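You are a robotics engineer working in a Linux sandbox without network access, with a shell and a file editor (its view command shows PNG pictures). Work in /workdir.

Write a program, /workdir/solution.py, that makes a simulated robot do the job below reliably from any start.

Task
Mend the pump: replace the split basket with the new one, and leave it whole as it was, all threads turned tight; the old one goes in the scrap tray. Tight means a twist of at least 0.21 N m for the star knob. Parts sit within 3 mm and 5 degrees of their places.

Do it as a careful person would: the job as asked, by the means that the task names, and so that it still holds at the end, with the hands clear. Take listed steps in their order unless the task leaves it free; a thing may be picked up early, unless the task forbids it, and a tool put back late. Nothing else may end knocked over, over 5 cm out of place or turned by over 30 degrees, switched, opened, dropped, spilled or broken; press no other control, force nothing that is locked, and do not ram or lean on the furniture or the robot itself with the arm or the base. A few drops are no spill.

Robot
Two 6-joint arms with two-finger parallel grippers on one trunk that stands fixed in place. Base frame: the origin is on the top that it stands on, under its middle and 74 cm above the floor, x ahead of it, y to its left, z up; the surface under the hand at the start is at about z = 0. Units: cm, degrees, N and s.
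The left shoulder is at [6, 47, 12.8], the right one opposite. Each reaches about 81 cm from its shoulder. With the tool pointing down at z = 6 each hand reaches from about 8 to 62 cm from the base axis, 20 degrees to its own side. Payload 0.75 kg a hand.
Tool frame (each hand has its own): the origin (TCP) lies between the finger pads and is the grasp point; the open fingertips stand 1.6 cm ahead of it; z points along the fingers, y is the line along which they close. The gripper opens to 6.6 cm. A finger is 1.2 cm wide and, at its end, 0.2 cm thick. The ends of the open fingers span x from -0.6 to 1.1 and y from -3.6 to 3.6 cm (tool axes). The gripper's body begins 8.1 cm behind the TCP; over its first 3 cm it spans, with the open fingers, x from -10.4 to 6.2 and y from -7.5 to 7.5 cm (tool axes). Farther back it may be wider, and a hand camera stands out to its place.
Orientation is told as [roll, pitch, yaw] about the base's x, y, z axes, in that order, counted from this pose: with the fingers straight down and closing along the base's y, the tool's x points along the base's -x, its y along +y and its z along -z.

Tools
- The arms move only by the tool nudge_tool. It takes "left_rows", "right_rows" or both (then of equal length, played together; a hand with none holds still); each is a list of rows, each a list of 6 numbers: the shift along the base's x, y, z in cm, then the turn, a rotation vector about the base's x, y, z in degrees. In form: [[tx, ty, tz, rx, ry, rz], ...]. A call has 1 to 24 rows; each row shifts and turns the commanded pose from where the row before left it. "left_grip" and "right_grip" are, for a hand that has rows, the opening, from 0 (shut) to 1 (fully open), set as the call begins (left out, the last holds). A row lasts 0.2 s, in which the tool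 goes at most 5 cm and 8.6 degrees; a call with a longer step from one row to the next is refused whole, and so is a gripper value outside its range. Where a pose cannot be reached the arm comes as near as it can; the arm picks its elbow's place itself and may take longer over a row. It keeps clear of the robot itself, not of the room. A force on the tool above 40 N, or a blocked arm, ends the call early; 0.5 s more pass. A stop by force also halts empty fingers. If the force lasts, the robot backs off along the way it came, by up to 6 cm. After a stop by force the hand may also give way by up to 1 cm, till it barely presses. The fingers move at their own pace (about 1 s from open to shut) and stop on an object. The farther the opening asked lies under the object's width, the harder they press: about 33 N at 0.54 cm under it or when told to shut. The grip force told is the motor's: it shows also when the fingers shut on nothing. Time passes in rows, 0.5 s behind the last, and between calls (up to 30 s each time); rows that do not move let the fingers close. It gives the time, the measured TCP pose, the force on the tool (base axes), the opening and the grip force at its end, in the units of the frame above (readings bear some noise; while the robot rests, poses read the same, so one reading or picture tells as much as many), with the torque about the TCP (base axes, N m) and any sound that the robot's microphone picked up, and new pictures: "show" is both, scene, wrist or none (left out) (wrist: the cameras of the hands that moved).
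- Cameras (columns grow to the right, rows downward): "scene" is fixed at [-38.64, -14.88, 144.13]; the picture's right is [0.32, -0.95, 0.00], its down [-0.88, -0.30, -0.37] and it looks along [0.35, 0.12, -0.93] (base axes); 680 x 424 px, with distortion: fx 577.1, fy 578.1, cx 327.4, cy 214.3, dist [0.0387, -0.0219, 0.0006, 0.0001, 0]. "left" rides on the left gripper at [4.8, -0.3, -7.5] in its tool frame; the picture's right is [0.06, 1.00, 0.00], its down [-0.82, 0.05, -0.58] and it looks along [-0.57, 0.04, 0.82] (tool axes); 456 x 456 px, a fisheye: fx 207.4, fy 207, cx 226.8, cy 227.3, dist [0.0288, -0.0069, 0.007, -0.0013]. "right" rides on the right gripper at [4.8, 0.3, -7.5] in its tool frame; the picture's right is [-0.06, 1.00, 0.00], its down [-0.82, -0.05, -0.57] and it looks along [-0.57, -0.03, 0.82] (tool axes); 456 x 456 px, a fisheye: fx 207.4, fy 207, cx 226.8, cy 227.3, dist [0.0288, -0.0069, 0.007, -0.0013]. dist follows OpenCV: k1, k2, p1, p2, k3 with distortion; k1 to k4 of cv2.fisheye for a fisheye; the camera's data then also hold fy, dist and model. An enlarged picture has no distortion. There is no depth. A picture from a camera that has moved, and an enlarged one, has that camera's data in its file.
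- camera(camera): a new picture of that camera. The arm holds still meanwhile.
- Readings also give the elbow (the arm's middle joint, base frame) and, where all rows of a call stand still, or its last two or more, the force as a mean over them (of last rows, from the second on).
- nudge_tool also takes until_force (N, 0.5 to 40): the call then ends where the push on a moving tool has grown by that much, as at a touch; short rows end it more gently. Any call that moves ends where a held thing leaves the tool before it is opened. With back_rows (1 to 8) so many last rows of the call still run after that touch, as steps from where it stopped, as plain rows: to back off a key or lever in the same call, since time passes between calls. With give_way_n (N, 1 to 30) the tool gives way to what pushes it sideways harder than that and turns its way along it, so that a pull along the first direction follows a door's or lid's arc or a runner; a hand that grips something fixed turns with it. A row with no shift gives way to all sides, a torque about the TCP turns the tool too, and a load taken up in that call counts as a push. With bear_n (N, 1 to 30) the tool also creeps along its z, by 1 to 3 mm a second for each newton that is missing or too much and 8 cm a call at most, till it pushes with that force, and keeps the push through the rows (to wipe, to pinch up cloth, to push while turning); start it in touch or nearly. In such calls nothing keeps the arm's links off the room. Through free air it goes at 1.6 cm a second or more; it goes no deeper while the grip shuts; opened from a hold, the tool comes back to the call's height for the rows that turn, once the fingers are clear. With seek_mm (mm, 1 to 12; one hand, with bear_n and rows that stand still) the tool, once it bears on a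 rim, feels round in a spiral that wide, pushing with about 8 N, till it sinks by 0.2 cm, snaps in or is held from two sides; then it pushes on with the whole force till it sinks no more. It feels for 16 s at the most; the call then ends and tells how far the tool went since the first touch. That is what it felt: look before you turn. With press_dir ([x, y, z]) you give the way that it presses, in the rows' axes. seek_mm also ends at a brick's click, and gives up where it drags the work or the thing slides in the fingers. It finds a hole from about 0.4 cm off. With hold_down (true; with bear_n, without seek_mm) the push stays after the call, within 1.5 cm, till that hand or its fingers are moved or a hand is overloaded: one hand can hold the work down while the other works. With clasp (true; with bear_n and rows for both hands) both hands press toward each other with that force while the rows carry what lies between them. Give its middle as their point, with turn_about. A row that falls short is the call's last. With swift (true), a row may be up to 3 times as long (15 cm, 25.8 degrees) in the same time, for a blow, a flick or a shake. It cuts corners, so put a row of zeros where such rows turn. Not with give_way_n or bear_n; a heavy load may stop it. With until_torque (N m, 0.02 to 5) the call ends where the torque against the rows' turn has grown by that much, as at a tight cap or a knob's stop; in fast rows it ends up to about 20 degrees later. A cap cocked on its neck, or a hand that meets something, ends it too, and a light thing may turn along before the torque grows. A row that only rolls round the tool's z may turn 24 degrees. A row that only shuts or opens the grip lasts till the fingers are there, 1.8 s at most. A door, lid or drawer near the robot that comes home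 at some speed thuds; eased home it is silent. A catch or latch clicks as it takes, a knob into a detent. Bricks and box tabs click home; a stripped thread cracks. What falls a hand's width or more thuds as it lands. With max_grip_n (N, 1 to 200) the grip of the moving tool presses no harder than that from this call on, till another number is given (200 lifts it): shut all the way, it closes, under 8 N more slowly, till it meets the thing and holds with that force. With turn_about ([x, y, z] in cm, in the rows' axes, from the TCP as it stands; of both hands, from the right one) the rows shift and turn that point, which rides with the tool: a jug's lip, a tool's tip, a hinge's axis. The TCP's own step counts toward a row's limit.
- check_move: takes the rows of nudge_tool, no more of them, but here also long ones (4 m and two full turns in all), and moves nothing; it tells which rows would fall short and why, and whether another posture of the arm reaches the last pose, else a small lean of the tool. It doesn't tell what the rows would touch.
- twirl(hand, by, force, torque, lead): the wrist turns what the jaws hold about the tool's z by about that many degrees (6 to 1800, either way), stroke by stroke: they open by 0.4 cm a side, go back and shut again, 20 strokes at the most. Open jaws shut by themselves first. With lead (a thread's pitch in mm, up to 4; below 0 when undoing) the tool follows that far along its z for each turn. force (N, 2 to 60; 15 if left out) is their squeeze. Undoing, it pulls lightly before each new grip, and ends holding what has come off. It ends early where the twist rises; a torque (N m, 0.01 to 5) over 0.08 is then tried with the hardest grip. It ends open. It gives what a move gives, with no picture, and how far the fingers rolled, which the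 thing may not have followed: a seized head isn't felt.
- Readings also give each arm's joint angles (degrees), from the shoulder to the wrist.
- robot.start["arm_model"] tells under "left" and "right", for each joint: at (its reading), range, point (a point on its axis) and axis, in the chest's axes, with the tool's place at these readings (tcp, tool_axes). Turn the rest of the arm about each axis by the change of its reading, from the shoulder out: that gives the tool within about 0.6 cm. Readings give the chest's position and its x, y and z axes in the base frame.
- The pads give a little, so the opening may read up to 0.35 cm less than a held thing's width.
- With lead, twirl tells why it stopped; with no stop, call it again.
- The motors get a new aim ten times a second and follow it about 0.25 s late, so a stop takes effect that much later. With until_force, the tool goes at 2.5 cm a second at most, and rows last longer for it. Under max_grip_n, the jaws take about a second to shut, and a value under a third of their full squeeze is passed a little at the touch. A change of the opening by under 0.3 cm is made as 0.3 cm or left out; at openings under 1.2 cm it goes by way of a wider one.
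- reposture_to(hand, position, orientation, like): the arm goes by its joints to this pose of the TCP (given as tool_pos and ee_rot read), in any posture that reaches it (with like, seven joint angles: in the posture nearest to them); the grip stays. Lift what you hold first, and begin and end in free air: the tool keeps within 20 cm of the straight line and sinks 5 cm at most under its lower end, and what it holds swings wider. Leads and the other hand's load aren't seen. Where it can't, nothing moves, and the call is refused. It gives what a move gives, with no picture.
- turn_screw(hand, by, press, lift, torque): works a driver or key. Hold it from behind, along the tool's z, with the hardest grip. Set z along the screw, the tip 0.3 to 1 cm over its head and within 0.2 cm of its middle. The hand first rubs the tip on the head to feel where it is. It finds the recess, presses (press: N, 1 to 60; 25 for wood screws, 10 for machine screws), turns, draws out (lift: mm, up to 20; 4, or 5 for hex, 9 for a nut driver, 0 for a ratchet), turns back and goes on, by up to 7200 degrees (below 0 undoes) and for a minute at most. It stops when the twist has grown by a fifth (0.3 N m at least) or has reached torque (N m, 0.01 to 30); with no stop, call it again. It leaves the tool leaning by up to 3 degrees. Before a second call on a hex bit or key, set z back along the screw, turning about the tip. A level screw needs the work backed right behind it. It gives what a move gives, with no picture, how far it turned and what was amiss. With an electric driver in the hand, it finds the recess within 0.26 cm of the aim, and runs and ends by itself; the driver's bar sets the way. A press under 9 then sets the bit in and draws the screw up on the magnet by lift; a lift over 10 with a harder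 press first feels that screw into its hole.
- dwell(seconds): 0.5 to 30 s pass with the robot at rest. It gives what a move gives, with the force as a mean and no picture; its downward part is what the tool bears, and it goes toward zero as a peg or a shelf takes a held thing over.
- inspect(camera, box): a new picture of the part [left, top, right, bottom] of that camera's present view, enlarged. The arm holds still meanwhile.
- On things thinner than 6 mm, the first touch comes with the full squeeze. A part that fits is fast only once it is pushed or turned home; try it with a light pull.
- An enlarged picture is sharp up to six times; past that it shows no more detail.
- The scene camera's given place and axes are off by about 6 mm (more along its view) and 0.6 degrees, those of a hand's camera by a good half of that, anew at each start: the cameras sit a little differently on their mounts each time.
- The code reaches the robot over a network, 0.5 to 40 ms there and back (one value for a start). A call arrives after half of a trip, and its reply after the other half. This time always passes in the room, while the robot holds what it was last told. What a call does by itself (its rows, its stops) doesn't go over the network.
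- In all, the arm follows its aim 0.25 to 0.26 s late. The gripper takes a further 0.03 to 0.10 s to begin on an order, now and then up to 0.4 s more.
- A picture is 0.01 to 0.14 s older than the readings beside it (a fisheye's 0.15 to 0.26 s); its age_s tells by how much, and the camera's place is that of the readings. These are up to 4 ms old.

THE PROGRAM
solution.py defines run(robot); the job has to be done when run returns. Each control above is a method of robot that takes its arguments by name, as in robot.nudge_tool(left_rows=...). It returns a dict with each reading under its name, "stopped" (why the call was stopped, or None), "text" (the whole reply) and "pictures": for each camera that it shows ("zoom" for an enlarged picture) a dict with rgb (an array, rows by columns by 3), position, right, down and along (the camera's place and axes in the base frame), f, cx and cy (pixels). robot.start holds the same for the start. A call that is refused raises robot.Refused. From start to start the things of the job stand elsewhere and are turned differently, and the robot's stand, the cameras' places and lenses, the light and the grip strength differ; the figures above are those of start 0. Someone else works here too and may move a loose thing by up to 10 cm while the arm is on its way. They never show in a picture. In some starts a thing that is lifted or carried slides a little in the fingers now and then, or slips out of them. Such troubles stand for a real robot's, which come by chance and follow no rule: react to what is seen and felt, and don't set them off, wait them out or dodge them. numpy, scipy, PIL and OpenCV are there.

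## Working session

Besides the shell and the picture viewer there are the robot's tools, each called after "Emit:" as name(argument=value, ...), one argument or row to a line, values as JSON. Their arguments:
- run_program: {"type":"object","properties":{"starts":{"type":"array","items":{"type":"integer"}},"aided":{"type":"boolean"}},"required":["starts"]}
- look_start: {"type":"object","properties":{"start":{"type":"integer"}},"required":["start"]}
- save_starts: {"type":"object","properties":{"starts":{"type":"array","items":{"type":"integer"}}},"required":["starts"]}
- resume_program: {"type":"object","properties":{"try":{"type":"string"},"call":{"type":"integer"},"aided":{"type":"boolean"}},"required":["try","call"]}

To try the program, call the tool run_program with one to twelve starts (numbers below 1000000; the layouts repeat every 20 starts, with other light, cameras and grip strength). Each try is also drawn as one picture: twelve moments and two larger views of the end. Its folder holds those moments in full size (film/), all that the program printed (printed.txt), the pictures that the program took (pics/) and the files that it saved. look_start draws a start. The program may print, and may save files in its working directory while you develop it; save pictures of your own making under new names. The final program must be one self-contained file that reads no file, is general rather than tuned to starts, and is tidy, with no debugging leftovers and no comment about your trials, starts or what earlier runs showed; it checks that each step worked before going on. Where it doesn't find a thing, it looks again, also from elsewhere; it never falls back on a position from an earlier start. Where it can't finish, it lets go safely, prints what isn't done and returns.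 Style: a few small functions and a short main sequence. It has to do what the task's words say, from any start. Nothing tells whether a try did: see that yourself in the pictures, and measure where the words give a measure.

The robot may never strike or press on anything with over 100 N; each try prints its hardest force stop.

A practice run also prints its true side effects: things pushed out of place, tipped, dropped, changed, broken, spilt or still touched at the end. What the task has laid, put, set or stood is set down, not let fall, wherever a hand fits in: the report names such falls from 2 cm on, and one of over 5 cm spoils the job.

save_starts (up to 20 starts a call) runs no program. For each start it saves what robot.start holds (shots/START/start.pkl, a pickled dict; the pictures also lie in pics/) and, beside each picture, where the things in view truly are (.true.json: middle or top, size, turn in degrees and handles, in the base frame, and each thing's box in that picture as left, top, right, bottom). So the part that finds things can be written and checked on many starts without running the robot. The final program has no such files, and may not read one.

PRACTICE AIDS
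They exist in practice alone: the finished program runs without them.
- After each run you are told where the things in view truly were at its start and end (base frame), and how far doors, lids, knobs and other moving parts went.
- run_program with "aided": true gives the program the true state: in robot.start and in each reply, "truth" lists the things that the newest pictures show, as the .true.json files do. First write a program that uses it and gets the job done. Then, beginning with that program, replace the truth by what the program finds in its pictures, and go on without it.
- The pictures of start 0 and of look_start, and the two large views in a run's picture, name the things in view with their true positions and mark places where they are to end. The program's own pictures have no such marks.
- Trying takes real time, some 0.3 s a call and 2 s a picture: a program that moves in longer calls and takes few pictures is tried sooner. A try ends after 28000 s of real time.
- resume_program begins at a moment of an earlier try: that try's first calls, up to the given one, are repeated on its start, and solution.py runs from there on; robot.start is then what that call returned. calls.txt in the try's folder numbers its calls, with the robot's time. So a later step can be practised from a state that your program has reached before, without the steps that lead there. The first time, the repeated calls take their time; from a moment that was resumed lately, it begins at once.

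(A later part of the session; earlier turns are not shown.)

```bash
cd /workdir; ls; ls runs | tail -15; wc -l src/*.py; cat src/f_job.py
```

```text
build.py
dev
mont.py
pics
runs
shots
solution.py
src
start0
021_start5
021_start9
022_start1
022_start12
022_start5
023_start0
023_start10
023_start11
023_start2
023_start3
023_start4
023_start5
023_start6
023_start7
023_start8
   88 src/a_poses.py
  111 src/b_shapes.py
  139 src/c_vision.py
  201 src/d_hand.py
  176 src/e_bench.py
  252 src/f_job.py
  102 src/z_dev.py
 1069 total


# ---------------------------------------------------------------- handling

PITCH, THREAD = 0.1, 0.6  # a knob's rise for each turn, and from its seat to the start of the thread
TIGHT = 0.3               # twist given to a knob beyond what it takes to spin it


def grip_for(hand, part):
    """The part's pose in the tool's axes; the tool leans as far as it must to reach over the seat."""
    for lean in range(0, 40, 5):
        tool = pose((0, 0, part.hold), turn([0, -lean, 0]) @ DOWN)
        over = level(*(hand.pump() @ part.seat)[:2, 3], TRAVEL - part.hold)
        if part.period > 15 or hand.stretch(spun(over, hand.bearing(over)) @ tool) < REACH - 0.5:
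            break
    return inv(tool)


def handy(bench, hand, part, T, grip, period, wrist=0, margin=0.5):
    """The part's pose T, turned by the multiple of period that suits the hand holding it there."""
    options = []
    for yaw in range(0, 360, period):
        tool = spun(T, yaw) @ inv(grip)
        points = apply(tool, GRIPPER)
        room = 3 if T[2, 3] > 5 else bench.room(hand, points, part).min()
        pulled = norm(hand.aloft(tool)[:2, 3] - tool[:2, 3])
        if room >= margin and abs(hand.wrist(tool)) < 145:
            options.append((20 * max(0, 3 - room) + 20 * pulled + abs(hand.wrist(tool) - wrist) / 10, yaw))
    for _, yaw in sorted(options)[:10]:
        tool = spun(T, yaw) @ inv(grip)
        if hand.can_pass([hand.aloft(hand.tool()), hand.aloft(tool), tool]):
            return spun(T, yaw)
    raise Failed(f"the {hand.side} hand cannot get at the {part.name}'s place")


def approach(bench, hand, part, grip):
    """Bring the open hand over a part, going after it if it has been moved; gives its pose."""
    for _ in range(5):
        unscrewing = part.fitted and part in bench.knobs
        guess = handy(bench, hand, part, where(hand, part), grip, part.period, -90 * unscrewing)
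        hand.travel(raised(guess @ inv(grip), 4 if part.fitted else 6), opening=part.width + 2.2)
        view = look_at_pump(bench, hand) if part.fitted else hand.picture()
        guess = spun(where(hand, part), yaw_of(guess) - yaw_of(where(hand, part)))
        T, share = measure(bench, hand, view, part, guess, (0.5, 0.5, 0.3, 1, 1, 0.1 if part.period == 15 else 10))
        if share < MATCH:
            find(bench, [hand], part)
        elif part.fitted:
            return spun(guess, gap(guess, T)[5])
        else:
            part.place = level(*T[:3, 3], yaw_of(T))
            if norm(gap(guess, T)[:2]) < 1 and abs(gap(guess, T)[5]) < 20:
                return part.place
    raise Failed(f"the {part.name} does not stay in sight")


def close_on(hand, part):
    hand.nudge([STILL], opening=0)
    if abs(hand.width - part.width) > 0.6:
        raise Failed(f"the fingers did not close on the {part.name}")


def take(bench, hand, part):
    grip = grip_for(hand, part)
    T = approach(bench, hand, part, grip) @ inv(grip)
    hand.settle(raised(T, 2.2), 0.2)
    hand.settle(T)
    close_on(hand, part)
    if part.fitted and part in bench.knobs:
        unscrew(hand, part, T)
    hand.load, hand.grip = part, grip
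    hand.shift(8 if part.period == 15 and part.fitted else 3)
    part.place, part.fitted = T @ grip, False
    hand.move(hand.aloft(hand.tool()))
    see_load(bench, hand, hand.picture())


def let_go(hand):
    part, hand.load = hand.load, None
    part.place = hand.tool() @ hand.grip
    hand.nudge([STILL], opening=part.width + 2.2)


def stand(bench, hand, T):
    """Set the load down at T on the table or in the tray."""
    part = hand.load
    hand.travel(raised(T @ inv(hand.grip), 5))
    see_load(bench, hand, hand.picture())
    hand.settle(raised(T @ inv(hand.grip), 1.2), 0.3)
    if hand.sink(raised(T @ inv(hand.grip), -0.3)) > 1.1:
        raise Failed(f"something is in the way of the {part.name}")
    let_go(hand)
    hand.shift(5)
    T, share = measure(bench, hand, hand.picture(), part, part.place, (0.5, 0.5, 0.3, 2, 2, 5))
    if share < MATCH:
        raise Failed(f"the {part.name} does not stand where it was put")
    part.place = level(*T[:3, 3], yaw_of(T))


def scrap(bench, hand):
    """Stand the load in the middle of the tray."""
    part, tray = hand.load, bench.tray
    for _ in range(4):
        T = handy(bench, hand, part, level(*tray.place[:2, 3], 0.4), hand.grip, 15)
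        hand.travel(raised(T @ inv(hand.grip), 5))
        place, share = measure(bench, hand, hand.picture(), tray, tray.place, (1, 1, 0.3, 1, 1, 5), (16, 12, *NEAR))
        if share > MATCH and norm(gap(tray.place, place)[:2]) < 2:
            return stand(bench, hand, T)
        find(bench, [hand], tray)
    raise Failed("the scrap tray does not stay in sight")


def lower_into_seat(bench, hand):
    """Line the load up with its seat by the camera and lower it; a knob is felt onto its stud."""
    part, knob = hand.load, hand.load in bench.knobs
    seat = handy(bench, hand, part, hand.pump() @ part.seat, hand.grip, part.period, 100 * knob)
    part.seat = inv(hand.pump()) @ seat

    def tool(height):
        return hand.pump() @ raised(part.seat, height) @ inv(hand.grip)

    hand.travel(tool(part.entry[0]))
    for height in (*part.entry[1:], part.entry[-1]):
        if not see_load(bench, hand, look_at_pump(bench, hand)):
            raise Failed(f"the {part.name} cannot be made out in the fingers")
        hand.settle(tool(height))
    if hand.sink(tool(THREAD * knob)) > 0.3 and knob:
        hand.nudge([STILL], bear_n=8, seek_mm=4)
    if step(tool(THREAD * knob), hand.tool())[2] > (0.3 if knob else 0.5):
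        raise Failed(f"the {part.name} does not go into its seat")


def check_seat(bench, hand, part):
    view = look_at_pump(bench, hand)
    T, share = measure(bench, hand, view, part, where(hand, part), (0.3, 0.3, 0.5, 3, 3, 5))
    if share < MATCH or norm(gap(where(hand, part), T)[:3]) > 0.3 or tilt_of(T) > 5:
        raise Failed(f"the {part.name} does not sit right")


def install(bench, hand):
    part = hand.load
    lower_into_seat(bench, hand)
    let_go(hand)
    part.fitted = True
    if part in bench.knobs:
        screw_on(hand, part)
    hand.shift(5)
    check_seat(bench, hand, part)


# ---------------------------------------------------------------- threads

def regrip(hand, knob, T):
    """Open, turn the hand back to T or as near to it as the knob's lobes allow, and grip again."""
    back = hand.wrist(T) - hand.wrist(hand.tool())
    odd = wrap(back, knob.period)
    hand.nudge([STILL], opening=knob.width + 1.8)
    hand.roll(back - odd)
    hand.settle(spun(T, odd), 0.15)
    close_on(hand, knob)


def unscrew(hand, knob, T):
    """Undo a gripped knob by half turns, till it follows a light pull."""
    for stroke in range(1, 20):
        hand.roll(180)
        if hand.shift(0.5) > 0.28:
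            return
        hand.shift(-0.5)
        regrip(hand, knob, raised(T, stroke * PITCH / 2))
    raise Failed(f"the {knob.name} does not come off")


def wind_up(hand, idle):
    """Turn on in small steps; True when the twist has come to TIGHT."""
    for _ in range(10):
        hand.roll(-4)
        if hand.moment > idle + TIGHT:
            return True
    return False


def screw_on(hand, knob):
    """Turn a knob that rests on its stud by half turns till it is tight, pressing at first."""
    T, idle = where(hand, knob) @ pose((0, 0, knob.hold), DOWN), [0.1]
    for stroke in range(20):
        regrip(hand, knob, raised(T, max(0, THREAD - stroke * PITCH / 2)))
        if stroke < 3:
            hand.shift(-0.3)
        if not hand.roll(-180, 23 if stroke < 9 else 8, until_torque=0.15)["stopped"]:
            idle.append(hand.moment)
        elif wind_up(hand, np.median(idle)):
            knob.seat = spun(knob.seat, yaw_of(hand.tool()) - yaw_of(T))
            hand.nudge([STILL], opening=knob.width + 2.2)
            return
    raise Failed(f"the {knob.name} does not get tight")


# ---------------------------------------------------------------- the job

def transfer(bench, hand, part, put):
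    """Take a part and put it somewhere, beginning again where something goes wrong."""
    for _ in range(5):
        try:
            if not hand.load:
                take(bench, hand, part)
            return put(bench, hand)
        except Failed as trouble:
            print(f"Trouble: {trouble}.")
            if not hand.load:
                hand.nudge([STILL], opening=part.width + 2.2)
            with suppress(Failed):
                hand.move(hand.aloft(hand.tool()))
    raise Failed(f"the {part.name} could not be moved")


def park(bench, part):
    hand = bench.nearest(part)
    place = free_place(bench, hand, part)
    transfer(bench, hand, part, lambda bench, hand: stand(bench, hand, place))


def survey(bench):
    for hand in bench.hands:
        calibrate(bench, bench.use(hand))
    find(bench, bench.hands[::-1], bench.tray)
    find(bench, bench.hands, bench.new)


def steps(bench):
    yield "find the things", lambda: survey(bench)
    for part in (*bench.knobs, bench.lid):
        yield f"take off the {part.name}", lambda part=part: park(bench, part)
    yield "scrap the split basket", lambda: transfer(bench, bench.nearest(bench.tray), bench.old, scrap)
    for part in (bench.new, bench.lid, *bench.knobs):
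        yield f"fit the {part.name}", lambda part=part: transfer(bench, bench.nearest(part), part, install)


def run(robot):
    bench = Bench(robot)
    todo = list(steps(bench))
    try:
        while todo:
            todo[0][1]()
            todo.pop(0)
        print("The pump is mended.")
    except (Failed, robot.Refused) as trouble:
        print(f"Stopped: {trouble}. Not done: {', '.join(name for name, _ in todo)}.")
    for hand in bench.hands:
        with suppress(Failed, robot.Refused):
            if hand.load:
                stand(bench, hand, free_place(bench, hand, hand.load))
            rest(hand)
```

```bash
cd /workdir; cat src/e_bench.py src/d_hand.py
```

```text
# ---------------------------------------------------------------- what is where

LOOKOUTS = [(20, 24, 33, 0), (6, 24, 30, 0), (24, 12, 28, 0), (28, 26, 33, -110), (16, 26, 33, 70), (4, 26, 33, -170)]
MATCH = 0.6                                # share of a thing's outline that has to be found
NEAR, WIDE = (8, 5, 3, 2), (20, 20, 14, 10, 6, 3, 2)  # pixels within which it is sought, round by round


@dataclass(eq=False)
class Part:
    name: str
    solids: list
    mark: tuple               # shade, height and radii of the patch that it is spotted by
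    period: int               # it may be gripped and fitted turned by any multiple of this
    hold: float = 0           # height above its foot at which it is gripped
    width: float = 0          # its width there
    entry: tuple = ()         # heights above its seat at which it is lined up
    seat: np.ndarray = None   # its pose on the pump
    fitted: bool = False
    place: np.ndarray = None  # where it last stood


class Bench:
    def __init__(self, robot):
        self.hands = [Hand(robot, side) for side in ("left", "right")]
        self.knobs = [Part(f"{side} star knob", KNOB, (RED, 3.5, (0, 1.6)), 60, 3.8, 2.8, (4.7, 1.5), level(0, y, 13.3), True)
                      for side, y in (("left", STUD_Y), ("right", -STUD_Y))]
        self.lid = Part("lid", LID, (BLUE, 1.5, (0, 5.8)), 360, 5.35, 1.3, (4.7, 2.35), level(0, 0, 11.8), True)
        self.old, self.new = [Part(name, basket(shade), (shade, 5, (3.7, 4.5)), 15, 7.2, 1.6, (10.5, 6.8, 1.5), level(0, 0, 6.7), fitted)
                              for name, shade, fitted in (("split basket", TAN, True), ("new basket", WHITE, False))]
        self.tray = Part("scrap tray", TRAY, (GREEN, 1.5, (0, 7)), 360)
        self.parts = [*self.knobs, self.lid, self.old, self.new, self.tray]

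    def pump(self, but=None):
        outside = [part for part in (self.lid, *self.knobs) if part.fitted and part is not but]
        return PUMP + [solid for part in outside for solid in shifted(part.solids, part.seat)]

    def room(self, hand, points, but):
        """How far the points are from the nearest known thing."""
        loose = [(part.solids, part.place) for part in self.parts
                 if part.place is not None and not part.fitted and part is not but]
        things = [(self.pump(but), hand.pump()), (ROBOT, np.eye(4)), *loose]
        return np.min([solid.distance(apply(inv(T), points)) for solids, T in things for solid in solids], axis=0)

    def use(self, hand):
        """Get the other hand out of this one's way."""
        for other in self.hands:
            if other is not hand:
                rest(other)
        return hand

    def nearest(self, part):
        return self.use(min(self.hands, key=lambda hand: norm(where(hand, part)[:2, 3] - hand.shoulder[:2])))


def where(hand, part):
    return hand.pump() @ part.seat if part.fitted else part.place


def station(hand, x, y, z, yaw):
    """A tool pose on the hand's own side."""
    return level(x, y * hand.outward, z, yaw * hand.outward) @ pose(axes=DOWN)


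def rest(hand):
    T = station(hand, 24, 38, 32, 0)
    if norm(step(hand.tool(), T)[:3]) > 3:
        hand.travel(T)


def views(hand):
    """Pictures from one lookout after another."""
    for lookout in LOOKOUTS:
        hand.travel(station(hand, *lookout), opening=None if hand.load else OPEN)
        yield hand.picture()


def measure(bench, hand, view, part, guess, spread, reaches=(12, *NEAR)):
    """A part's pose near a guess, and the share of its outline that was found."""
    eye, others = inv(hand.camera()), hand.blinds(but=part)
    if part not in (bench.old, bench.new):  # these show inside the pot, which the model takes as solid
        others.append((bench.pump(but=part), eye @ hand.pump()))
    T, _, share = fit(view, part.solids, eye @ guess, spread, others, reaches, 0.1 if part in bench.knobs else 0.2)
    return inv(eye) @ T, share


def see_pump(bench, hand, view, reaches):
    hand.cov += np.diag(np.square([0.1] * 6 + [0] * 6 + [0.05, 0.05, 0.2]))
    return hand.sight(view, bench.pump(), lambda e: inv(hand.camera(e)) @ hand.pump(e), hand.blinds(), reaches, 0.3, MATCH)


def see_load(bench, hand, view):
    """Correct the grip by how the load sits in the fingers."""
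    J = slopes(lambda e: gap(hand.grip, twist(e) @ hand.grip), 6)
    spread = J @ np.diag(np.square([0.3, 0.1, 0.3, 1, 4, 1.5])) @ J.T
    T, share = measure(bench, hand, view, hand.load, hand.tool() @ hand.grip, spread)
    if share > MATCH:
        hand.grip = inv(hand.tool()) @ T
    return share > MATCH


def look_at_pump(bench, hand):
    view = hand.picture()
    if not (see_pump(bench, hand, view, NEAR) or see_pump(bench, hand, view, WIDE)):
        raise Failed("the pump is not where it was")
    return view


def find_pump(bench, hand):
    """Roughly, by a pair of red spots as far apart as its knobs."""
    for view in views(hand):
        eye, found = inv(hand.camera()), []
        for a, b in permutations(spots(hand, view, RED, 16.8, (0, 1.6), 4), 2):
            if abs(norm(a - b) - 2 * STUD_Y) < 2.5:
                guess = level(*(a + b) / 2, 0, np.degrees(np.arctan2(b[0] - a[0], a[1] - b[1])))
                share = fit(view, bench.pump(), eye @ guess, (1, 1, 1, 3, 3, 5), hand.blinds(), WIDE, 0.5)[2]
                found.append((share, *guess[:2, 3], yaw_of(guess)))
        if found and max(found)[0] > MATCH:
            hand.error[12:] = max(found)[1:]
            if see_pump(bench, hand, view, WIDE):
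                return
    raise Failed(f"the {hand.side} hand cannot find the pump")


def calibrate(bench, hand):
    """Learn the hand's errors from the pump, seen from several sides, and from its own fingers."""
    find_pump(bench, hand)
    over = hand.within_reach(hand.pump() @ station(hand, 0, STUD_Y, TRAVEL, 0))
    hand.travel(hand.tool() @ twist(0.4 * gap(hand.tool(), over)))
    see_pump(bench, hand, hand.picture(), WIDE)
    pictures = []
    for yaw in (0, 50, -70, 25, -35, -110):
        hand.travel(hand.within_reach(hand.pump() @ station(hand, 0, STUD_Y, TRAVEL, yaw)))
        view = hand.picture()
        if see_pump(bench, hand, view, WIDE):
            pictures.append(view.rgb)
        if len(pictures) >= 3:
            view.rgb = np.max(pictures, axis=0)  # only the fingers are dark in all of them
            if hand.sight(view, fingers(hand.width), lambda e: inv(hand.mount(e)), [], WIDE[2:], 0.1, 0.75):
                return
    raise Failed(f"the {hand.side} hand cannot be calibrated")


def find(bench, hands, part):
    """Look for a part on the table, from one place after another."""
    last = 0 if part.place is None else yaw_of(part.place)
    yaws = [last + yaw for yaw in range(-90, 90, 30) if wrap(yaw, part.period) == yaw]
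    for hand in hands:
        for view in views(bench.use(hand)):
            found = [measure(bench, hand, view, part, level(x, y, 0, yaw), (1, 1, 0.4, 1.5, 1.5, 15))
                     for x, y in spots(hand, view, *part.mark, 3) for yaw in yaws]
            T, share = max(found, key=lambda f: f[1], default=(None, 0))
            if share > MATCH + 0.1:
                part.place, part.fitted = level(*T[:3, 3], yaw_of(T)), False
                return
    raise Failed(f"the {part.name} is not to be found")


def free_place(bench, hand, part):
    """A pose on the bare table, clear of all else, at which the hand can leave a part."""
    radius = max(norm(solid.points[:, :2], axis=1).max() for solid in part.solids)
    cells = GRID.reshape(-1, 2)
    off = norm(cells - station(hand, 10, 24, 0, 0)[:2, 3], axis=1)
    cells, near, bare = cells[off < 22], off < 22, 0
    room = bench.room(hand, np.c_[cells, np.ones(len(cells))], part) - radius
    for seen, view in enumerate(views(hand)):
        bare = np.maximum(bare, bare_table(hand, view).ravel()[near] - radius)
        spare = np.minimum(bare, room - 2)
        score = np.where(spare > 1, np.minimum(spare, 5) - 0.15 * off[near], -np.inf)
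        while (seen or spare.max() > 4) and np.isfinite(score.max()):
            cell = cells[score.argmax()]
            with suppress(Failed):
                return handy(bench, hand, part, level(*cell), grip_for(hand, part), 30, margin=3)
            score[norm(cells - cell, axis=1) < 4] = -np.inf
    raise Failed(f"there is no room for the {part.name}")


# ---------------------------------------------------------------- arms

JOINTS = [0, 1, 3, 4, 5, 6]
PLAY = np.array([0.27, 0.65, 0.6, 0.2, 0.15, 0.3])      # how far each joint trails its aim
SMALL = np.array([0.03, 0.04, 0.05, 0.08, 0.06, 0.15])  # joint moves not worth making
OPEN, WRIST, REACH = 6.6, (0, 0, -20), 58.5
TRAVEL = 24.5  # height of the tool at which any load clears the pump


class Hand:
    """An arm with its camera.

    error is what a Kalman filter has learnt from pictures: six joint offsets, six numbers for the
    camera's seat, and the pump's x, y and yaw.
    """

    def __init__(self, robot, side):
        self.robot, self.side, self.outward = robot, side, 1 if side == "left" else -1
        model, chest = robot.start["arm_model"][side], np.array(robot.start["chest position"])
        self.q0, self.points = np.array(model["at"])[JOINTS], np.array(model["point"])[JOINTS] + chest
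        self.axes = np.array([axis / norm(axis) for axis in np.array(model["axis"])[JOINTS]])
        self.T0 = pose(model["tcp"] + chest, turn(turn_of(np.array(model["tool_axes"]).T)))
        self.shoulder = np.array([6, 47 * self.outward, 12.8])
        self.error = np.zeros(15)
        self.cov = np.diag(np.square([0.1, 1, 1, 3, 3, 4, 0.3, 0.3, 0.4, 0.35, 0.35, 0.35, 10, 10, 30]))
        self.slack, self.aim = np.zeros(6), DOWN
        self.load = self.grip = None
        self.read(robot.start)
        camera = robot.start["pictures"][side]
        axes = np.array([camera["right"], camera["down"], camera["along"]]).T
        self.seat = inv(self.told) @ pose(camera["position"], turn(turn_of(axes)))

    def forward(self, q):
        """The tool's pose at these joint angles, and its Jacobian."""
        T, axes, points = np.eye(4), [], []
        for point, axis, R in zip(self.points, self.axes, turn(self.axes * (q - self.q0)[:, None])):
            points.append(apply(T, point))
            axes.append(T[:3, :3] @ axis)
            T = T @ pose(point - R @ point, R)
        T = T @ self.T0
        return T, np.c_[np.radians(np.cross(axes, T[:3, 3] - points)), axes].T

    def inverse(self, T, q):
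        for _ in range(40):
            now, J = self.forward(q)
            e = step(now, T)
            if abs(e).max() < 1e-3:
                break
            dq = np.linalg.solve(J.T @ J + 1e-5 * np.eye(6), J.T @ e)
            q = q + dq * min(1, 15 / abs(dq).max())
        return wrap(q)

    def read(self, reply):
        side = self.side
        axes = Rotation.from_euler("xyz", reply[side + "_ee_rot"], degrees=True).as_matrix() @ DOWN
        self.told = pose(reply[side + "_tool_pos"], axes)
        self.q = self.inverse(self.told, np.array(reply[side + "_joint angles"])[JOINTS])
        self.width, self.moment = reply[side + "_width"], reply[side + "_moment"][2]

    def tool(self, change=0.0):
        return self.forward(self.q + (self.error + change)[:6])[0]

    def mount(self, change=0.0):
        return self.seat @ twist((self.error + change)[6:12])

    def camera(self, change=0.0):
        return self.tool(change) @ self.mount(change)

    def pump(self, change=0.0):
        x, y, yaw = (self.error + change)[12:]
        return level(x, y, 0, yaw)

    def blinds(self, but=None):
        """What hides part of the camera's view, in its axes."""
        held = [] if self.load in (None, but) else [(hidden(self.load.solids), inv(self.mount()) @ self.grip)]
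        return [(hidden(fingers(self.width)), inv(self.mount())), *held]

    def stretch(self, T):
        return norm(apply(T, WRIST) - self.shoulder)

    def within_reach(self, T):
        inward = self.shoulder[:2] - T[:2, 3]
        while self.stretch(T) > REACH and norm(self.shoulder[:2] - T[:2, 3]) > 10:
            T = level(*0.3 * inward / norm(inward)) @ T
        return T

    def aloft(self, T):
        return self.within_reach(raised(T, max(0, TRAVEL - T[2, 3])))

    def bearing(self, T):
        x, y, _ = T[:3, 3] - self.shoulder
        return np.degrees(np.arctan2(y, x))

    def wrist(self, T):
        """How far the last joint is from its middle at that pose, anticlockwise as seen from above."""
        return wrap(yaw_of(T) - self.bearing(T @ pose(WRIST)))

    def joints(self, T):
        return self.inverse(T, self.q + self.error[:6]) - self.error[:6]

    def rows(self, start, goal, stride):
        """Rows along a straight line that turn the tool the way its joints can."""
        a, b = self.forward(start)[0][:3, 3], self.forward(goal)[0][:3, 3]
        rows = np.full((1, 6), np.inf)
        n = int(norm(b - a) / stride)
        while norm(rows[:, 3:], axis=1).max() > 2.3 * stride:
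            n += 1 + n // 4
            way = [pose(a + (b - a) * t, self.forward(start + (goal - start) * t)[0][:3, :3])
                   for t in np.linspace(0, 1, n + 1)]
            rows = np.array([step(A, B) for A, B in zip(way, way[1:])])
        return rows

    def can_pass(self, poses):
        joints = [self.q, *map(self.joints, poses)]
        rows = np.concatenate([self.rows(a, b, 25) for a, b in zip(joints, joints[1:])])
        return "every row is in reach" in self.robot.check_move(**{self.side + "_rows": rows.tolist()})

    def nudge(self, rows, opening=None, **options):
        options[self.side + "_rows"] = np.array(rows, float).tolist()
        if opening is not None:
            options[self.side + "_grip"] = float(np.clip(opening / OPEN, 0, 1))
        reply = self.robot.nudge_tool(**options)
        self.read(reply)
        for row in rows:
            self.aim = turn(row[3:]) @ self.aim
        if reply["stopped"]:
            self.aim, self.slack = self.told[:3, :3], np.zeros(6)
        if self.load and self.width < 0.4 * self.load.width:
            part, self.load = self.load, None
            raise Failed(f"the {part.name} slipped out of the fingers")
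        return reply

    def roll(self, by, stride=23, **options):
        """Turn the last joint alone, anticlockwise as seen from above."""
        n = int(abs(by) / stride) + 1
        return self.nudge([np.r_[0, 0, 0, -self.aim[:, 2] * by / n]] * n, **options)

    def move(self, T, **options):
        """Go straight to T, first taking up the play of the joints that turn round."""
        start, goal = self.q, self.joints(T)
        way = np.where(abs(goal - start) > SMALL, np.sign(goal - start), self.slack)
        extra = 0.8 * (way - self.slack) * PLAY
        rows = self.rows(start + extra, goal + extra, 3)
        rows[0] += step(self.forward(start)[0], self.forward(start + extra)[0])
        for k in range(0, len(rows), 24):
            stopped = self.nudge(rows[k:k + 24], **options)["stopped"]
            if stopped:
                raise Failed(f"the {self.side} hand was stopped: {stopped}")
        rest = np.clip(self.slack + (goal + extra - self.q) / PLAY, -1, 1)
        self.slack = np.where(abs(self.q - start) > 1.5 * PLAY, way, rest)

    def travel(self, T, **options):
        """Go to T, by way of the travelling height unless T is straight above or below."""
        e = step(self.tool(), T)
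        for P in (self.aloft(self.tool()), self.aloft(T), T) if norm(e[:2]) > 2 or norm(e[3:]) > 35 else (T,):
            if norm(step(self.tool(), P)) > 0.5 or P is T:
                self.move(P, **options)

    def settle(self, T, within=0.1):
        """Close in on T by the readings."""
        for tries in range(7):
            e = step(self.tool(), T)
            if norm(e[:2]) < within and abs(e[2]) < 2 * within and norm(e[3:]) < 8 * within:
                break
            if tries > 1 and norm(e[:3]) > 0.7:
                raise Failed(f"the {self.side} hand is held up")
            self.move(T)

    def shift(self, up):
        """Move up by that much, and tell how far the hand really went."""
        before = self.tool()
        self.move(raised(before, up))
        return self.tool()[2, 3] - before[2, 3]

    def sink(self, T):
        """Lower the load to T or till something bears it, and tell how far above T it is then."""
        before, above = np.inf, self.tool()[2, 3] - T[2, 3]
        while 0 < above < before - 0.12:
            self.move(raised(T, max(above - 0.5, -0.2)))
            before, above = above, self.tool()[2, 3] - T[2, 3]
        if above > 0:
            self.shift(0.3)
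        return above

    def picture(self):
        return View(self.nudge([STILL], show="wrist")["pictures"][self.side])

    def sight(self, view, solids, seen_as, others, reaches, spacing, least):
        """Correct error by a thing whose pose in the camera's axes is seen_as(change of error)."""
        guess = seen_as(0.0)
        J = slopes(lambda e: gap(guess, seen_as(e)), len(self.error))
        spread = J @ self.cov @ J.T + 1e-6 * np.eye(6)
        T, cov, share = fit(view, solids, guess, spread, others, reaches, spacing)
        if share < least:
            return False
        gain = self.cov @ J.T @ inv(spread)
        self.error = self.error + gain @ gap(guess, T)
        self.cov = self.cov - gain @ (spread - cov) @ gain.T
        return True
```

```bash
cd /workdir; cat src/a_poses.py src/b_shapes.py src/c_vision.py src/z_dev.py
```

```text
"""Replace the strainer basket of a pool pump.

Each hand first calibrates itself on the pump by matching a model's outlines in its camera.
Knobs and lid are then taken off and parked, the baskets are swapped, and the pump is closed again.
Units are cm, degrees, N and N m; poses are 4 x 4 matrices.
"""
from contextlib import suppress
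from dataclasses import dataclass
from itertools import permutations

import cv2
import numpy as np
from numpy.linalg import inv, norm
from scipy.spatial import ConvexHull
from scipy.spatial.transform import Rotation


class Failed(Exception):
    """A step did not work."""


# ---------------------------------------------------------------- poses

DOWN = np.diag([-1.0, 1.0, -1.0])  # tool axes with the fingers straight down
STILL = [0.0] * 6


def turn(vector):
    return Rotation.from_rotvec(vector, degrees=True).as_matrix()


def turn_of(matrix):
    return Rotation.from_matrix(matrix).as_rotvec(degrees=True)


def pose(place=(0, 0, 0), axes=np.eye(3)):
    T = np.eye(4)
    T[:3, :3], T[:3, 3] = axes, place
    return T


def level(x, y, z=0.0, yaw=0.0):
    return pose((x, y, z), turn([0, 0, yaw]))


def spun(T, yaw):
    return T @ level(0, 0, 0, yaw)


def raised(T, height):
    return level(0, 0, height) @ T


def twist(six):
    return pose(six[:3], turn(six[3:]))


def gap(A, B):
    """Shift and turn from A to B in A's own axes."""
    D = inv(A) @ B
    return np.r_[D[:3, 3], turn_of(D[:3, :3])]


def step(A, B):
    """Shift and turn from A to B in the base's axes."""
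    return np.r_[B[:3, 3] - A[:3, 3], turn_of(B[:3, :3] @ A[:3, :3].T)]


def apply(T, points):
    return np.asarray(points) @ T[:3, :3].T + T[:3, 3]


def wrap(angle, period=360):
    return (angle + period / 2) % period - period / 2


def yaw_of(T):
    return np.degrees(np.arctan2(-T[0, 1], T[1, 1]))


def tilt_of(T):
    return np.degrees(np.arccos(np.clip(T[2, 2], -1, 1)))


def slopes(f, n, h=1e-3):
    """Jacobian at zero of a function of n numbers."""
    f0 = f(np.zeros(n))
    return np.array([(f(e) - f0) / h for e in np.eye(n) * h]).T


# ---------------------------------------------------------------- shapes

TABLE, DARK, GREY, WHITE, RED, GREEN, BLUE, TAN, HIDDEN = range(9)
COLOURS = {RED: (1, -0.5, -0.5), TAN: (1, 0, -1), GREEN: (-0.5, 1, -0.5), BLUE: (-1, 0, 1)}
PAIRS = {(BLUE, DARK): (0, 0, 1), (RED, TABLE): (0.5, -0.75, -0.75), (RED, BLUE): (0.5, -0.75, -0.75)}


def contrast(outer, inner):
    """Colour weights whose sum rises from a patch of one shade to one of another."""
    for shade, weights in COLOURS.items():
        if shade in (outer, inner):
            weights = PAIRS.get((shade, outer + inner - shade), weights)
            return np.array(weights) * (int(outer == shade) - int(inner == shade))
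    if HIDDEN in (outer, inner):
        return np.zeros(3)
    light = {DARK: 0, TABLE: 1, GREY: 1, WHITE: 2}
    return np.ones(3) * np.sign(light[outer] - light[inner]) / 3


CONTRAST = np.array([[contrast(a, b) for b in range(9)] for a in range(9)])


class Solid:
    """A convex piece of a thing; only sharp ones have their outline matched."""

    def __init__(self, shade, points, sharp=True):
        self.shade, self.points, self.sharp = shade, np.array(points, float), sharp
        hull = ConvexHull(self.points)
        self.facets = hull.equations
        self.planes = np.unique(hull.equations.round(6), axis=0)
        f, k = np.divmod(np.arange(3 * len(self.facets)), 3)
        self.sides = np.c_[f, hull.neighbors[f, k]]
        self.ends = np.c_[hull.simplices[f, (k + 1) % 3], hull.simplices[f, (k + 2) % 3]]

    def outline(self, eye, spacing):
        """Points on the outline as seen from eye, and the outline's direction there."""
        front = self.facets[:, :3] @ eye + self.facets[:, 3] > 0
        a, b = self.points[self.ends[front[self.sides[:, 0]] & ~front[self.sides[:, 1]]].T]
        counts = np.ceil(norm(b - a, axis=1) / spacing).astype(int)
        share = np.concatenate([(np.arange(n) + 0.5) / n for n in counts] + [[]])
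        along = np.repeat(b - a, counts, axis=0)
        return np.repeat(a, counts, axis=0) + along * share[:, None], along

    def hit(self, eye, rays):
        slope = rays @ self.planes[:, :3].T + 1e-12
        t = -(self.planes[:, :3] @ eye + self.planes[:, 3]) / slope
        enter, leave = np.where(slope < 0, t, 0).max(1), np.where(slope > 0, t, np.inf).min(1)
        return np.where(enter < leave, enter, np.inf)

    def distance(self, points):
        return (points @ self.planes[:, :3].T + self.planes[:, 3]).max(-1)


def box(shade, xs, ys, zs, sharp=True):
    return Solid(shade, [(x, y, z) for x in xs for y in ys for z in zs], sharp)


def drum(shade, radii, heights, at=(0, 0), axis="z", n=32, phase=0, sharp=True):
    a = np.arange(n) * 2 * np.pi / n + np.radians(phase)
    points = np.concatenate([np.c_[at[0] + r * np.cos(a), at[1] + r * np.sin(a), np.full(n, h)]
                             for r, h in zip(np.broadcast_to(radii, len(heights)), heights)])
    return Solid(shade, points if axis == "z" else points[:, [2, 0, 1]], sharp)


def shifted(solids, T):
    return [Solid(s.shade, apply(T, s.points), s.sharp) for s in solids]


def hidden(solids):
    return [Solid(HIDDEN, s.points) for s in solids]


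def basket(shade):
    return [drum(shade, 4.48, (4.8, 5)), drum(GREY, 3.75, (4.8, 5.02)), drum(HIDDEN, (3.1, 3.8), (0, 4.8)),
            drum(shade, 0.85, (6.4, 8), n=16)]


def fingers(width):
    tip = [(x, y, z) for z, xs, ys in ((1.6, (-0.14, 0.86), (0, 0.14)), (-3, (-1.75, 1.8), (0.44, 2.13)))
           for x in xs for y in ys]
    root = [(x, y, z) for z, xs, ys in ((-1.7, (-1.3, 1.7), (0.2, 1.8)), (-2.5, (-1.7, 2.3), (0.2, 2.6)),
                                        (-8, (-3.3, 2.6), (0.2, 4.2))) for x in xs for y in ys]
    return [Solid(shade, (np.array(points) + [0, width / 2, 0]) * [1, side, 1])
            for shade, points in ((DARK, tip), (HIDDEN, root)) for side in (1, -1)
            ] + [box(HIDDEN, (-10, 2), (-8, 8), (-11, -7.6))]


# The pump's origin is on the table under the strainer pot; its x points to the motor.
STUD_Y, STUD_TOP = 6.8, 14.45
PUMP = [box(DARK, (-4.95, 26.95), (-5.95, 5.95), (0, 1.1)),
        drum(DARK, 5.2, (1, 12)), drum(DARK, 5.8, (11.2, 12.5)), box(DARK, (-1.05, 1.05), (-7.95, 7.95), (10.5, 12.5)),
        drum(RED, 5.36, (12.4, 12.52), n=48), drum(DARK, 5.01, (12.4, 12.54), n=48),
        *[drum(WHITE, 0.3, (12.5, STUD_TOP), (0, y), n=12) for y in (STUD_Y, -STUD_Y)],
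        drum(DARK, 1.9, (-8.8, -4), (0, 7.45), "x"), drum(GREY, 2.41, (-8.55, -7.2), (0, 7.45), "x", 12),
        drum(DARK, (4.4, 5.66, 5.66), (6.9, 8.2, 13.4), (0, 6.8), "x"),
        drum(DARK, 5, (4, 25), (0, 6.8), "x", sharp=False), drum(DARK, (5.3, 5.3, 4.35), (23.5, 28.65, 29.7), (0, 6.8), "x"),
        box(DARK, (16.5, 23.8), (-3, 3), (10, 13.95), False), box(WHITE, (17.38, 23.04), (-2.42, 2.42), (13.95, 13.96)),
        drum(DARK, 1.9, (11, 14.55), (10.53, 0)), drum(GREY, 2.41, (12.95, 14.38), (10.53, 0), n=12)]
LID = [drum(BLUE, 5.8, (0.7, 1.47), n=48), drum(BLUE, 4.4, (0, 3.6), sharp=False),
       box(BLUE, (-2.6, 2.6), (-0.65, 0.65), (3.6, 5.2), False),
       *[box(BLUE, (-1.08, 1.08), (5.6 * side, 8 * side), (0.7, 1.47)) for side in (1, -1)],
       *[drum(DARK, 0.39, (1.45, 1.48), (0, y), n=16) for y in (STUD_Y, -STUD_Y)]]
KNOB = [drum(RED, 0.81, (0, 2.32), n=16), drum(RED, (1.45, 1.45, 1.25), (2.32, 3.4, 3.6), n=12),
        *[drum(RED, (0.59, 0.59, 0.39), (2.32, 3.4, 3.6), turn([0, 0, a])[:2, 0] * 1.08, n=10, phase=a)
          for a in range(0, 360, 60)]]
TRAY = [box(GREEN, (-8.45, 8.45), (-7.45, 7.45), (0, 2.8))]
ROBOT = [drum(DARK, (6, 5, 2), (0, 12, 30)), *[drum(DARK, (11.5, 11.5, 7), (0, 4, 18), (6, y)) for y in (47, -47)]]
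GRIPPER = np.array([(x, y, -8.1) for x in np.linspace(-10.4, 6.2, 8) for y in np.linspace(-7.5, 7.5, 7)]
                   + [(x, side * (2.8 - z / 2), z) for x in (-1, 1) for side in (1, -1) for z in (1, -1, -3, -5, -7)])


# ---------------------------------------------------------------- pictures

CELL = 0.4
GRID = np.stack(np.meshgrid(np.arange(-20, 66, CELL), np.arange(-58, 58, CELL), indexing="ij"), -1)


class View:
    def __init__(self, picture):
        self.rgb = cv2.GaussianBlur(picture["rgb"].astype(np.float32) / 255, (0, 0), 0.7)
        self.f, self.c = np.array([picture["f"], picture["fy"]]), np.array([picture["cx"], picture["cy"]])
        self.k = [*picture["dist"][::-1], 1]

    def project(self, points):
        """Fisheye pixels of points given in the camera's axes."""
        x, y, z = np.moveaxis(points, -1, 0)
        r = np.hypot(x, y) + 1e-9
        t = np.arctan2(r, z)
        g = np.minimum(t, 1.5) * np.polyval(self.k, np.minimum(t, 1.5) ** 2) / r
        return np.stack([x * g, y * g], -1) * self.f + self.c

    def inside(self, uv):
        framed = ((uv > 2) & (uv < np.array(self.rgb.shape[1::-1]) - 3)).all(-1)
        return framed & (norm(uv - self.c, axis=-1) < 1.08 * self.f[0])

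    def sample(self, uv):
        uv = uv.astype(np.float32)
        return cv2.remap(self.rgb, uv[..., 0], uv[..., 1], cv2.INTER_LINEAR, borderMode=cv2.BORDER_REPLICATE)


def cast(things, rays):
    """Distance and shade of what rays from the camera meet first; things are (solids, pose)."""
    far, shade = np.full(len(rays), 1e6), np.full(len(rays), TABLE)
    for solids, T in things:
        eye, local = inv(T)[:3, 3], rays @ T[:3, :3]
        for solid in solids:
            t = solid.hit(eye, local)
            shade[t < far] = solid.shade
            far = np.minimum(far, t)
    return far, shade


def edges(view, solids, T, others, spacing):
    """Visible outline points of a thing: their places on it, pixels, normals and contrasts."""
    rows = []
    for solid in solids:
        if solid.sharp and solid.shade != HIDDEN:
            X, along = solid.outline(inv(T)[:3, 3], spacing)
            rows.append(np.c_[X, along, X - solid.points.mean(0), np.full(len(X), solid.shade)])
    rows = np.concatenate(rows)
    rows = rows[view.inside(view.project(apply(T, rows[:, :3])))]
    X, along, out, own = np.split(rows, [3, 6, 9], axis=1)
    P = apply(T, X)
    pixel = np.cross(P, along @ T[:3, :3].T)
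    outward = np.sign((pixel * (out @ T[:3, :3].T)).sum(1))
    pixel *= (outward * norm(P, axis=1) / (norm(pixel, axis=1) + 1e-12) / view.f[0])[:, None]
    far, shade = cast([(solids, T), *others], np.concatenate([P + pixel * k for k in (-0.05, -2, 0.3, 2.5)]))
    far, shade = far.reshape(4, -1), shade.reshape(4, -1)
    weights, uv = CONTRAST[shade[2], shade[0]], view.project(P)
    normal = view.project(P + pixel) - uv
    ok = ((shade[0] == own[:, 0]) & (shade[0] == shade[1]) & (shade[2] == shade[3])
          & (far[0] > 0.93) & (far[2] > 0.99) & weights.any(1))
    return X[ok], uv[ok], normal[ok] / norm(normal[ok], axis=1)[:, None], weights[ok]


def search(view, uv, normal, weights, reach):
    """Where along each normal the expected contrast lies, and how strong it is."""
    s = np.arange(-reach - 1, reach + 1.01, 0.5)
    value = (view.sample(uv[:, None] + normal[:, None] * s[:, None]) * weights[:, None]).sum(2)
    rise = value[:, 2:] - value[:, :-2]
    before, here, after, s = rise[:, :-2], rise[:, 1:-1], rise[:, 2:], s[2:-2]
    score = np.sqrt(np.maximum(here, 0)) * np.exp(-0.5 * (s / reach) ** 2) * (here >= before) * (here > after)
    best = np.arange(len(uv)), score.argmax(1)
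    a, b, c, found = before[best], here[best], after[best], score[best] > 0
    return s[best[1]] + 0.25 * (a - c) / np.minimum(a - 2 * b + c, -1e-9) * found, b * found


def fit(view, solids, guess, spread, others, reaches, spacing):
    """Pose of a thing in the camera's axes by its outlines, its covariance, and the share that matched."""
    prior = inv(spread if np.ndim(spread) == 2 else np.diag(np.square(spread, dtype=float)))
    T = guess
    for reach in reaches:
        X, uv, normal, weights = edges(view, solids, T, others, spacing)
        if len(X) < 25:
            return guess, inv(prior), 0.0
        shift, strength = search(view, uv, normal, weights, reach)
        target, clear = uv + normal * shift[:, None], np.clip((strength - 0.008) / 0.03, 0, 1)

        def miss(e):
            return ((view.project(apply(T @ twist(e), X)) - target) * normal).sum(1)

        J = slopes(miss, 6)
        for k in range(1, 7):
            r = miss(np.zeros(6))
            w = 0.25 * clear / (1 + (r / max(0.7, reach * 0.6 ** k)) ** 2) ** 2
            cov = inv(J.T @ (J * w[:, None]) + prior)
            T = T @ twist(-cov @ (J.T @ (w * r) + prior @ gap(guess, T)))
    INFO.update(uv=view.project(apply(T, X)), good=(clear > 0.3) & (abs(r) < 1))  # dev
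    return T, cov, np.mean((clear > 0.3) & (abs(r) < 1))


def from_above(hand, view, height):
    """The picture laid out on GRID at a height, and which cells it shows."""
    P = apply(inv(hand.camera()), np.dstack([GRID, np.full(GRID.shape[:2], height)]))
    uv = view.project(P)
    seen = view.inside(uv)
    seen[seen] = cast(hand.blinds(), P[seen])[0] > 1
    return view.sample(uv), seen


def spots(hand, view, shade, height, radii, count):
    """Places where a disc or ring of that shade stands out most from what is round it."""
    rgb, seen = from_above(hand, view, height)
    value, seen = rgb @ COLOURS.get(shade, np.ones(3) / 3) * seen, seen.astype(float)
    n = int(1.7 * radii[1] / CELL) + 1
    r = np.hypot(*np.mgrid[-n:n + 1, -n:n + 1]) * CELL

    def mean(inner, outer):
        kernel = ((r >= inner) & (r <= outer)).astype(float)
        return cv2.filter2D(value, -1, kernel) / np.maximum(cv2.filter2D(seen, -1, kernel), 0.3 * kernel.sum())

    around = mean(1.25 * radii[1], 1.7 * radii[1])
    if radii[0]:
        around = np.maximum(around, mean(0.4 * radii[0], 0.85 * radii[0]))
    score = (mean(*radii) - around) * seen
    places = []
    while len(places) < count and score.max() > 0.02:
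        places.append(GRID[np.unravel_index(score.argmax(), score.shape)])
        score[norm(GRID - places[-1], axis=2) < 2 * radii[1]] = 0
    return places


def bare_table(hand, view):
    """For each cell of GRID, how far the plain surface round it reaches."""
    rgb, seen = from_above(hand, view, 0)
    light = np.log(cv2.GaussianBlur(rgb.mean(2), (0, 0), 1) + 0.05)
    plain = seen & (np.hypot(*np.gradient(light)) < 0.03)
    return cv2.distanceTransform(np.pad(plain, 1).astype(np.uint8), cv2.DIST_L2, 5)[1:-1, 1:-1] * CELL


# ================================================================ DEV TAIL
import pickle, traceback, time, os
np.set_printoptions(precision=2, suppress=True, linewidth=200)
INFO = {}; CALLS = []; PICS = []; TEXT = []; D = dict(depth=0, base=0, t=0, truth=None, bench=None, seen={})
def say(*a):
    TEXT.append('%4d %5.1f ' % (D['base'] + len(CALLS), D['t']) + '  ' * D['depth'] + ' '.join(map(str, a)))
class Spy:
    def __init__(s, robot): s._r = robot; s.start = robot.start; s.Refused = robot.Refused; D['truth'] = robot.start.get('truth')
    def __getattr__(s, n):
        f = getattr(s._r, n)
        def g(**kw):
            r = f(**kw); CALLS.append((n, kw, {k: v for k, v in r.items() if k != 'pictures'}))
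            D['truth'] = r.get('truth') or D['truth']; D['t'] = r.get('time_s', D['t'])
            if r.get('stopped'): say('!! stopped', r['stopped'])
            if n == 'check_move' and 'every row is in reach' not in r: say('check:', r['text'][:170])
            odd = [l for l in r['text'].split('\n') if any(w in l.lower() for w in ('sound', 'heard', 'short', 'thud', 'click', 'crack'))]
            if odd and n != 'check_move': say('!!', ' | '.join(odd)[:200])
            return r
        return g
_vi = View.__init__
def _view_init(self, picture):
    _vi(self, picture); self.log = dict(pic=picture, fits=[], call=D['base'] + len(CALLS), truth=D['truth'], n=len(PICS)); PICS.append(self.log)
View.__init__ = _view_init
_pic = Hand.picture
def _picture(self):
    v = _pic(self); v.log.update(state=snapshot(D['bench']), side=self.side); return v
Hand.picture = _picture
_fit = fit
def fit(view, solids, guess, spread, others, reaches, spacing):
    INFO.clear(); T, cov, share = _fit(view, solids, guess, spread, others, reaches, spacing)
    view.log['fits'].append(dict(INFO, share=share, T=T, guess=guess, n=len(solids))); INFO['share'] = share; INFO['pic'] = view.log['n']
    return T, cov, share
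def snapshot(b):
    return dict(hands=[{k: (v.name if k == 'load' and v else v.copy() if hasattr(v, 'copy') else v) for k, v in vars(h).items() if k != 'robot'} for h in b.hands],
                parts=[{k: getattr(p, k) for k in ('seat', 'fitted', 'place')} for p in b.parts])
def revive(state, robot):
    init = Hand.__init__; Hand.__init__ = lambda *a: None; b = Bench(robot); Hand.__init__ = init
    for p, d in zip(b.parts, state['parts']): vars(p).update(d)
    for h, d in zip(b.hands, state['hands']):
        vars(h).update(d); h.robot = robot; h.load = next((p for p in b.parts if p.name == d['load']), None)
    return b
def short(x):
    if isinstance(x, Hand): return x.side
    if isinstance(x, Part): return x.name
    if isinstance(x, np.ndarray) and x.shape == (4, 4): return '(%.2f %.2f %.2f y%.0f t%.1f)' % (*x[:3, 3], yaw_of(x), min(tilt_of(x), 180 - tilt_of(x)))
    if isinstance(x, (float, np.floating)): return '%.2f' % x
    if isinstance(x, tuple): return ' '.join(short(y) for y in x)
    return str(x) if isinstance(x, (int, bool, np.bool_)) else ''
def true_state():
    out = []
    for t in D['truth'] or []:
        if t['name'] in ('star knob', 'strainer lid', 'new basket', 'split basket', 'scrap tray', 'pool pump'):
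            out.append((t['name'], t['centre'], t['foot_top_z'][0], t['yaw'], t['tilt']))
    new = [o for o in out if repr(o) not in D['seen']]; D['seen'] = {repr(o) for o in out} | {k for k in D['seen'] if not any(o[0] in k for o in out)}
    if new: say('   TRUE', '; '.join('%s %s foot %s yaw %s tilt %s' % o for o in new))
def traced(name, owner=None, nest=True):
    f = getattr(owner, name) if owner else globals()[name]
    def g(*a, **k):
        head = name + ' ' + ' '.join(filter(None, map(short, a)))
        if nest: say(head); D['depth'] += 1
        try: r = f(*a, **k)
        except Exception as e:
            say('FAILED', name, e); raise
        finally: D['depth'] -= nest
        hand = next((x for x in a if isinstance(x, Hand)), None)
        if not nest and not (name == 'measure' and r[1] < 0.5 and len(a) == 6 and a[5][5] == 15 if name == 'measure' and np.ndim(a[5]) == 1 else False): say(name if name != 'measure' else head.split(' (')[0], '->', short(r), EXTRA.get(name, lambda *a: '')(hand, a, r))
        if name in ('let_go', 'take', 'stand', 'install', 'find', 'close_on', 'see_load', 'sink', 'approach'): true_state()
        return r
    setattr(owner, name, g) if owner else globals().__setitem__(name, g)
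EXTRA = dict(see_pump=lambda h, a, r: 'q%.2f pic%d tool %s' % (INFO['share'], INFO['pic'], short(inv(h.pump()) @ h.tool())),
             measure=lambda h, a, r: 'pic%d d %s' % (INFO['pic'], gap(a[4], r[0])),
             see_load=lambda h, a, r: 'off %s' % gap(np.eye(4), h.grip @ inv(grip_for(h, h.load))),
             close_on=lambda h, a, r: 'w %.2f %s' % (h.width, short(inv(h.pump()) @ h.tool())),
             roll=lambda h, a, r: 'by %.0f q6 %.0f M %.2f' % (a[1], h.q[5], h.moment),
             sink=lambda h, a, r: 'e %s F %s' % (step(a[1], h.tool()), CALLS[-1][2][h.side + '_contact_force']),
             settle=lambda h, a, r: 'e %s' % step(a[1], h.tool()),
             sight=lambda h, a, r: 'q%.2f err %s' % (INFO['share'], h.error))
for n in ('calibrate', 'find_pump', 'find', 'free_place', 'take', 'approach', 'stand', 'scrap', 'install', 'lower_into_seat', 'check_seat', 'unscrew', 'screw_on', 'transfer'): traced(n)
for n in ('let_go', 'measure', 'see_pump', 'see_load', 'handy', 'close_on'): traced(n, nest=False)
for n in ('sink', 'roll', 'settle', 'shift'): traced(n, Hand, nest=False)
RESUME = None  #RESUME
STOP = None  #STOP
_steps, _run, _Bench = steps, run, Bench
def steps(bench):
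    D['bench'] = bench
    for k, (name, action) in enumerate(_steps(bench)):
        def act(k=k, name=name, action=action):
            pickle.dump((D['base'] + len(CALLS), snapshot(bench)), open(f'ck{k}.pkl', 'wb')); say('=== STEP', k, name); action()
            if k == 0: say('fingers', ['%.2f' % f['share'] for p in PICS for f in p['fits'] if f['n'] == 5]); say('errors', *[h.error for h in bench.hands])
        if (not RESUME or k >= RESUME[1]) and (STOP is None or k <= STOP): yield name, act
def run(robot):
    global Bench
    robot = Spy(robot); t0 = time.process_time()
    if RESUME:
        D['base'], state = pickle.load(open(f'/workdir/runs/{RESUME[0]}/ck{RESUME[1]}.pkl', 'rb')); b = revive(state, robot); Bench = lambda r: b
    try: _run(robot)
    except Exception: traceback.print_exc(); TEXT.append(traceback.format_exc())
    finally:
        print('t %.0f cpu %.0f calls %d pics %d' % (D['t'], time.process_time() - t0, len(CALLS), len(PICS)))
        open('log.txt', 'w').write('\n'.join(TEXT) + '\n'); pickle.dump(CALLS, open('calls.pkl', 'wb')); pickle.dump(PICS, open('pics.pkl', 'wb'))
```

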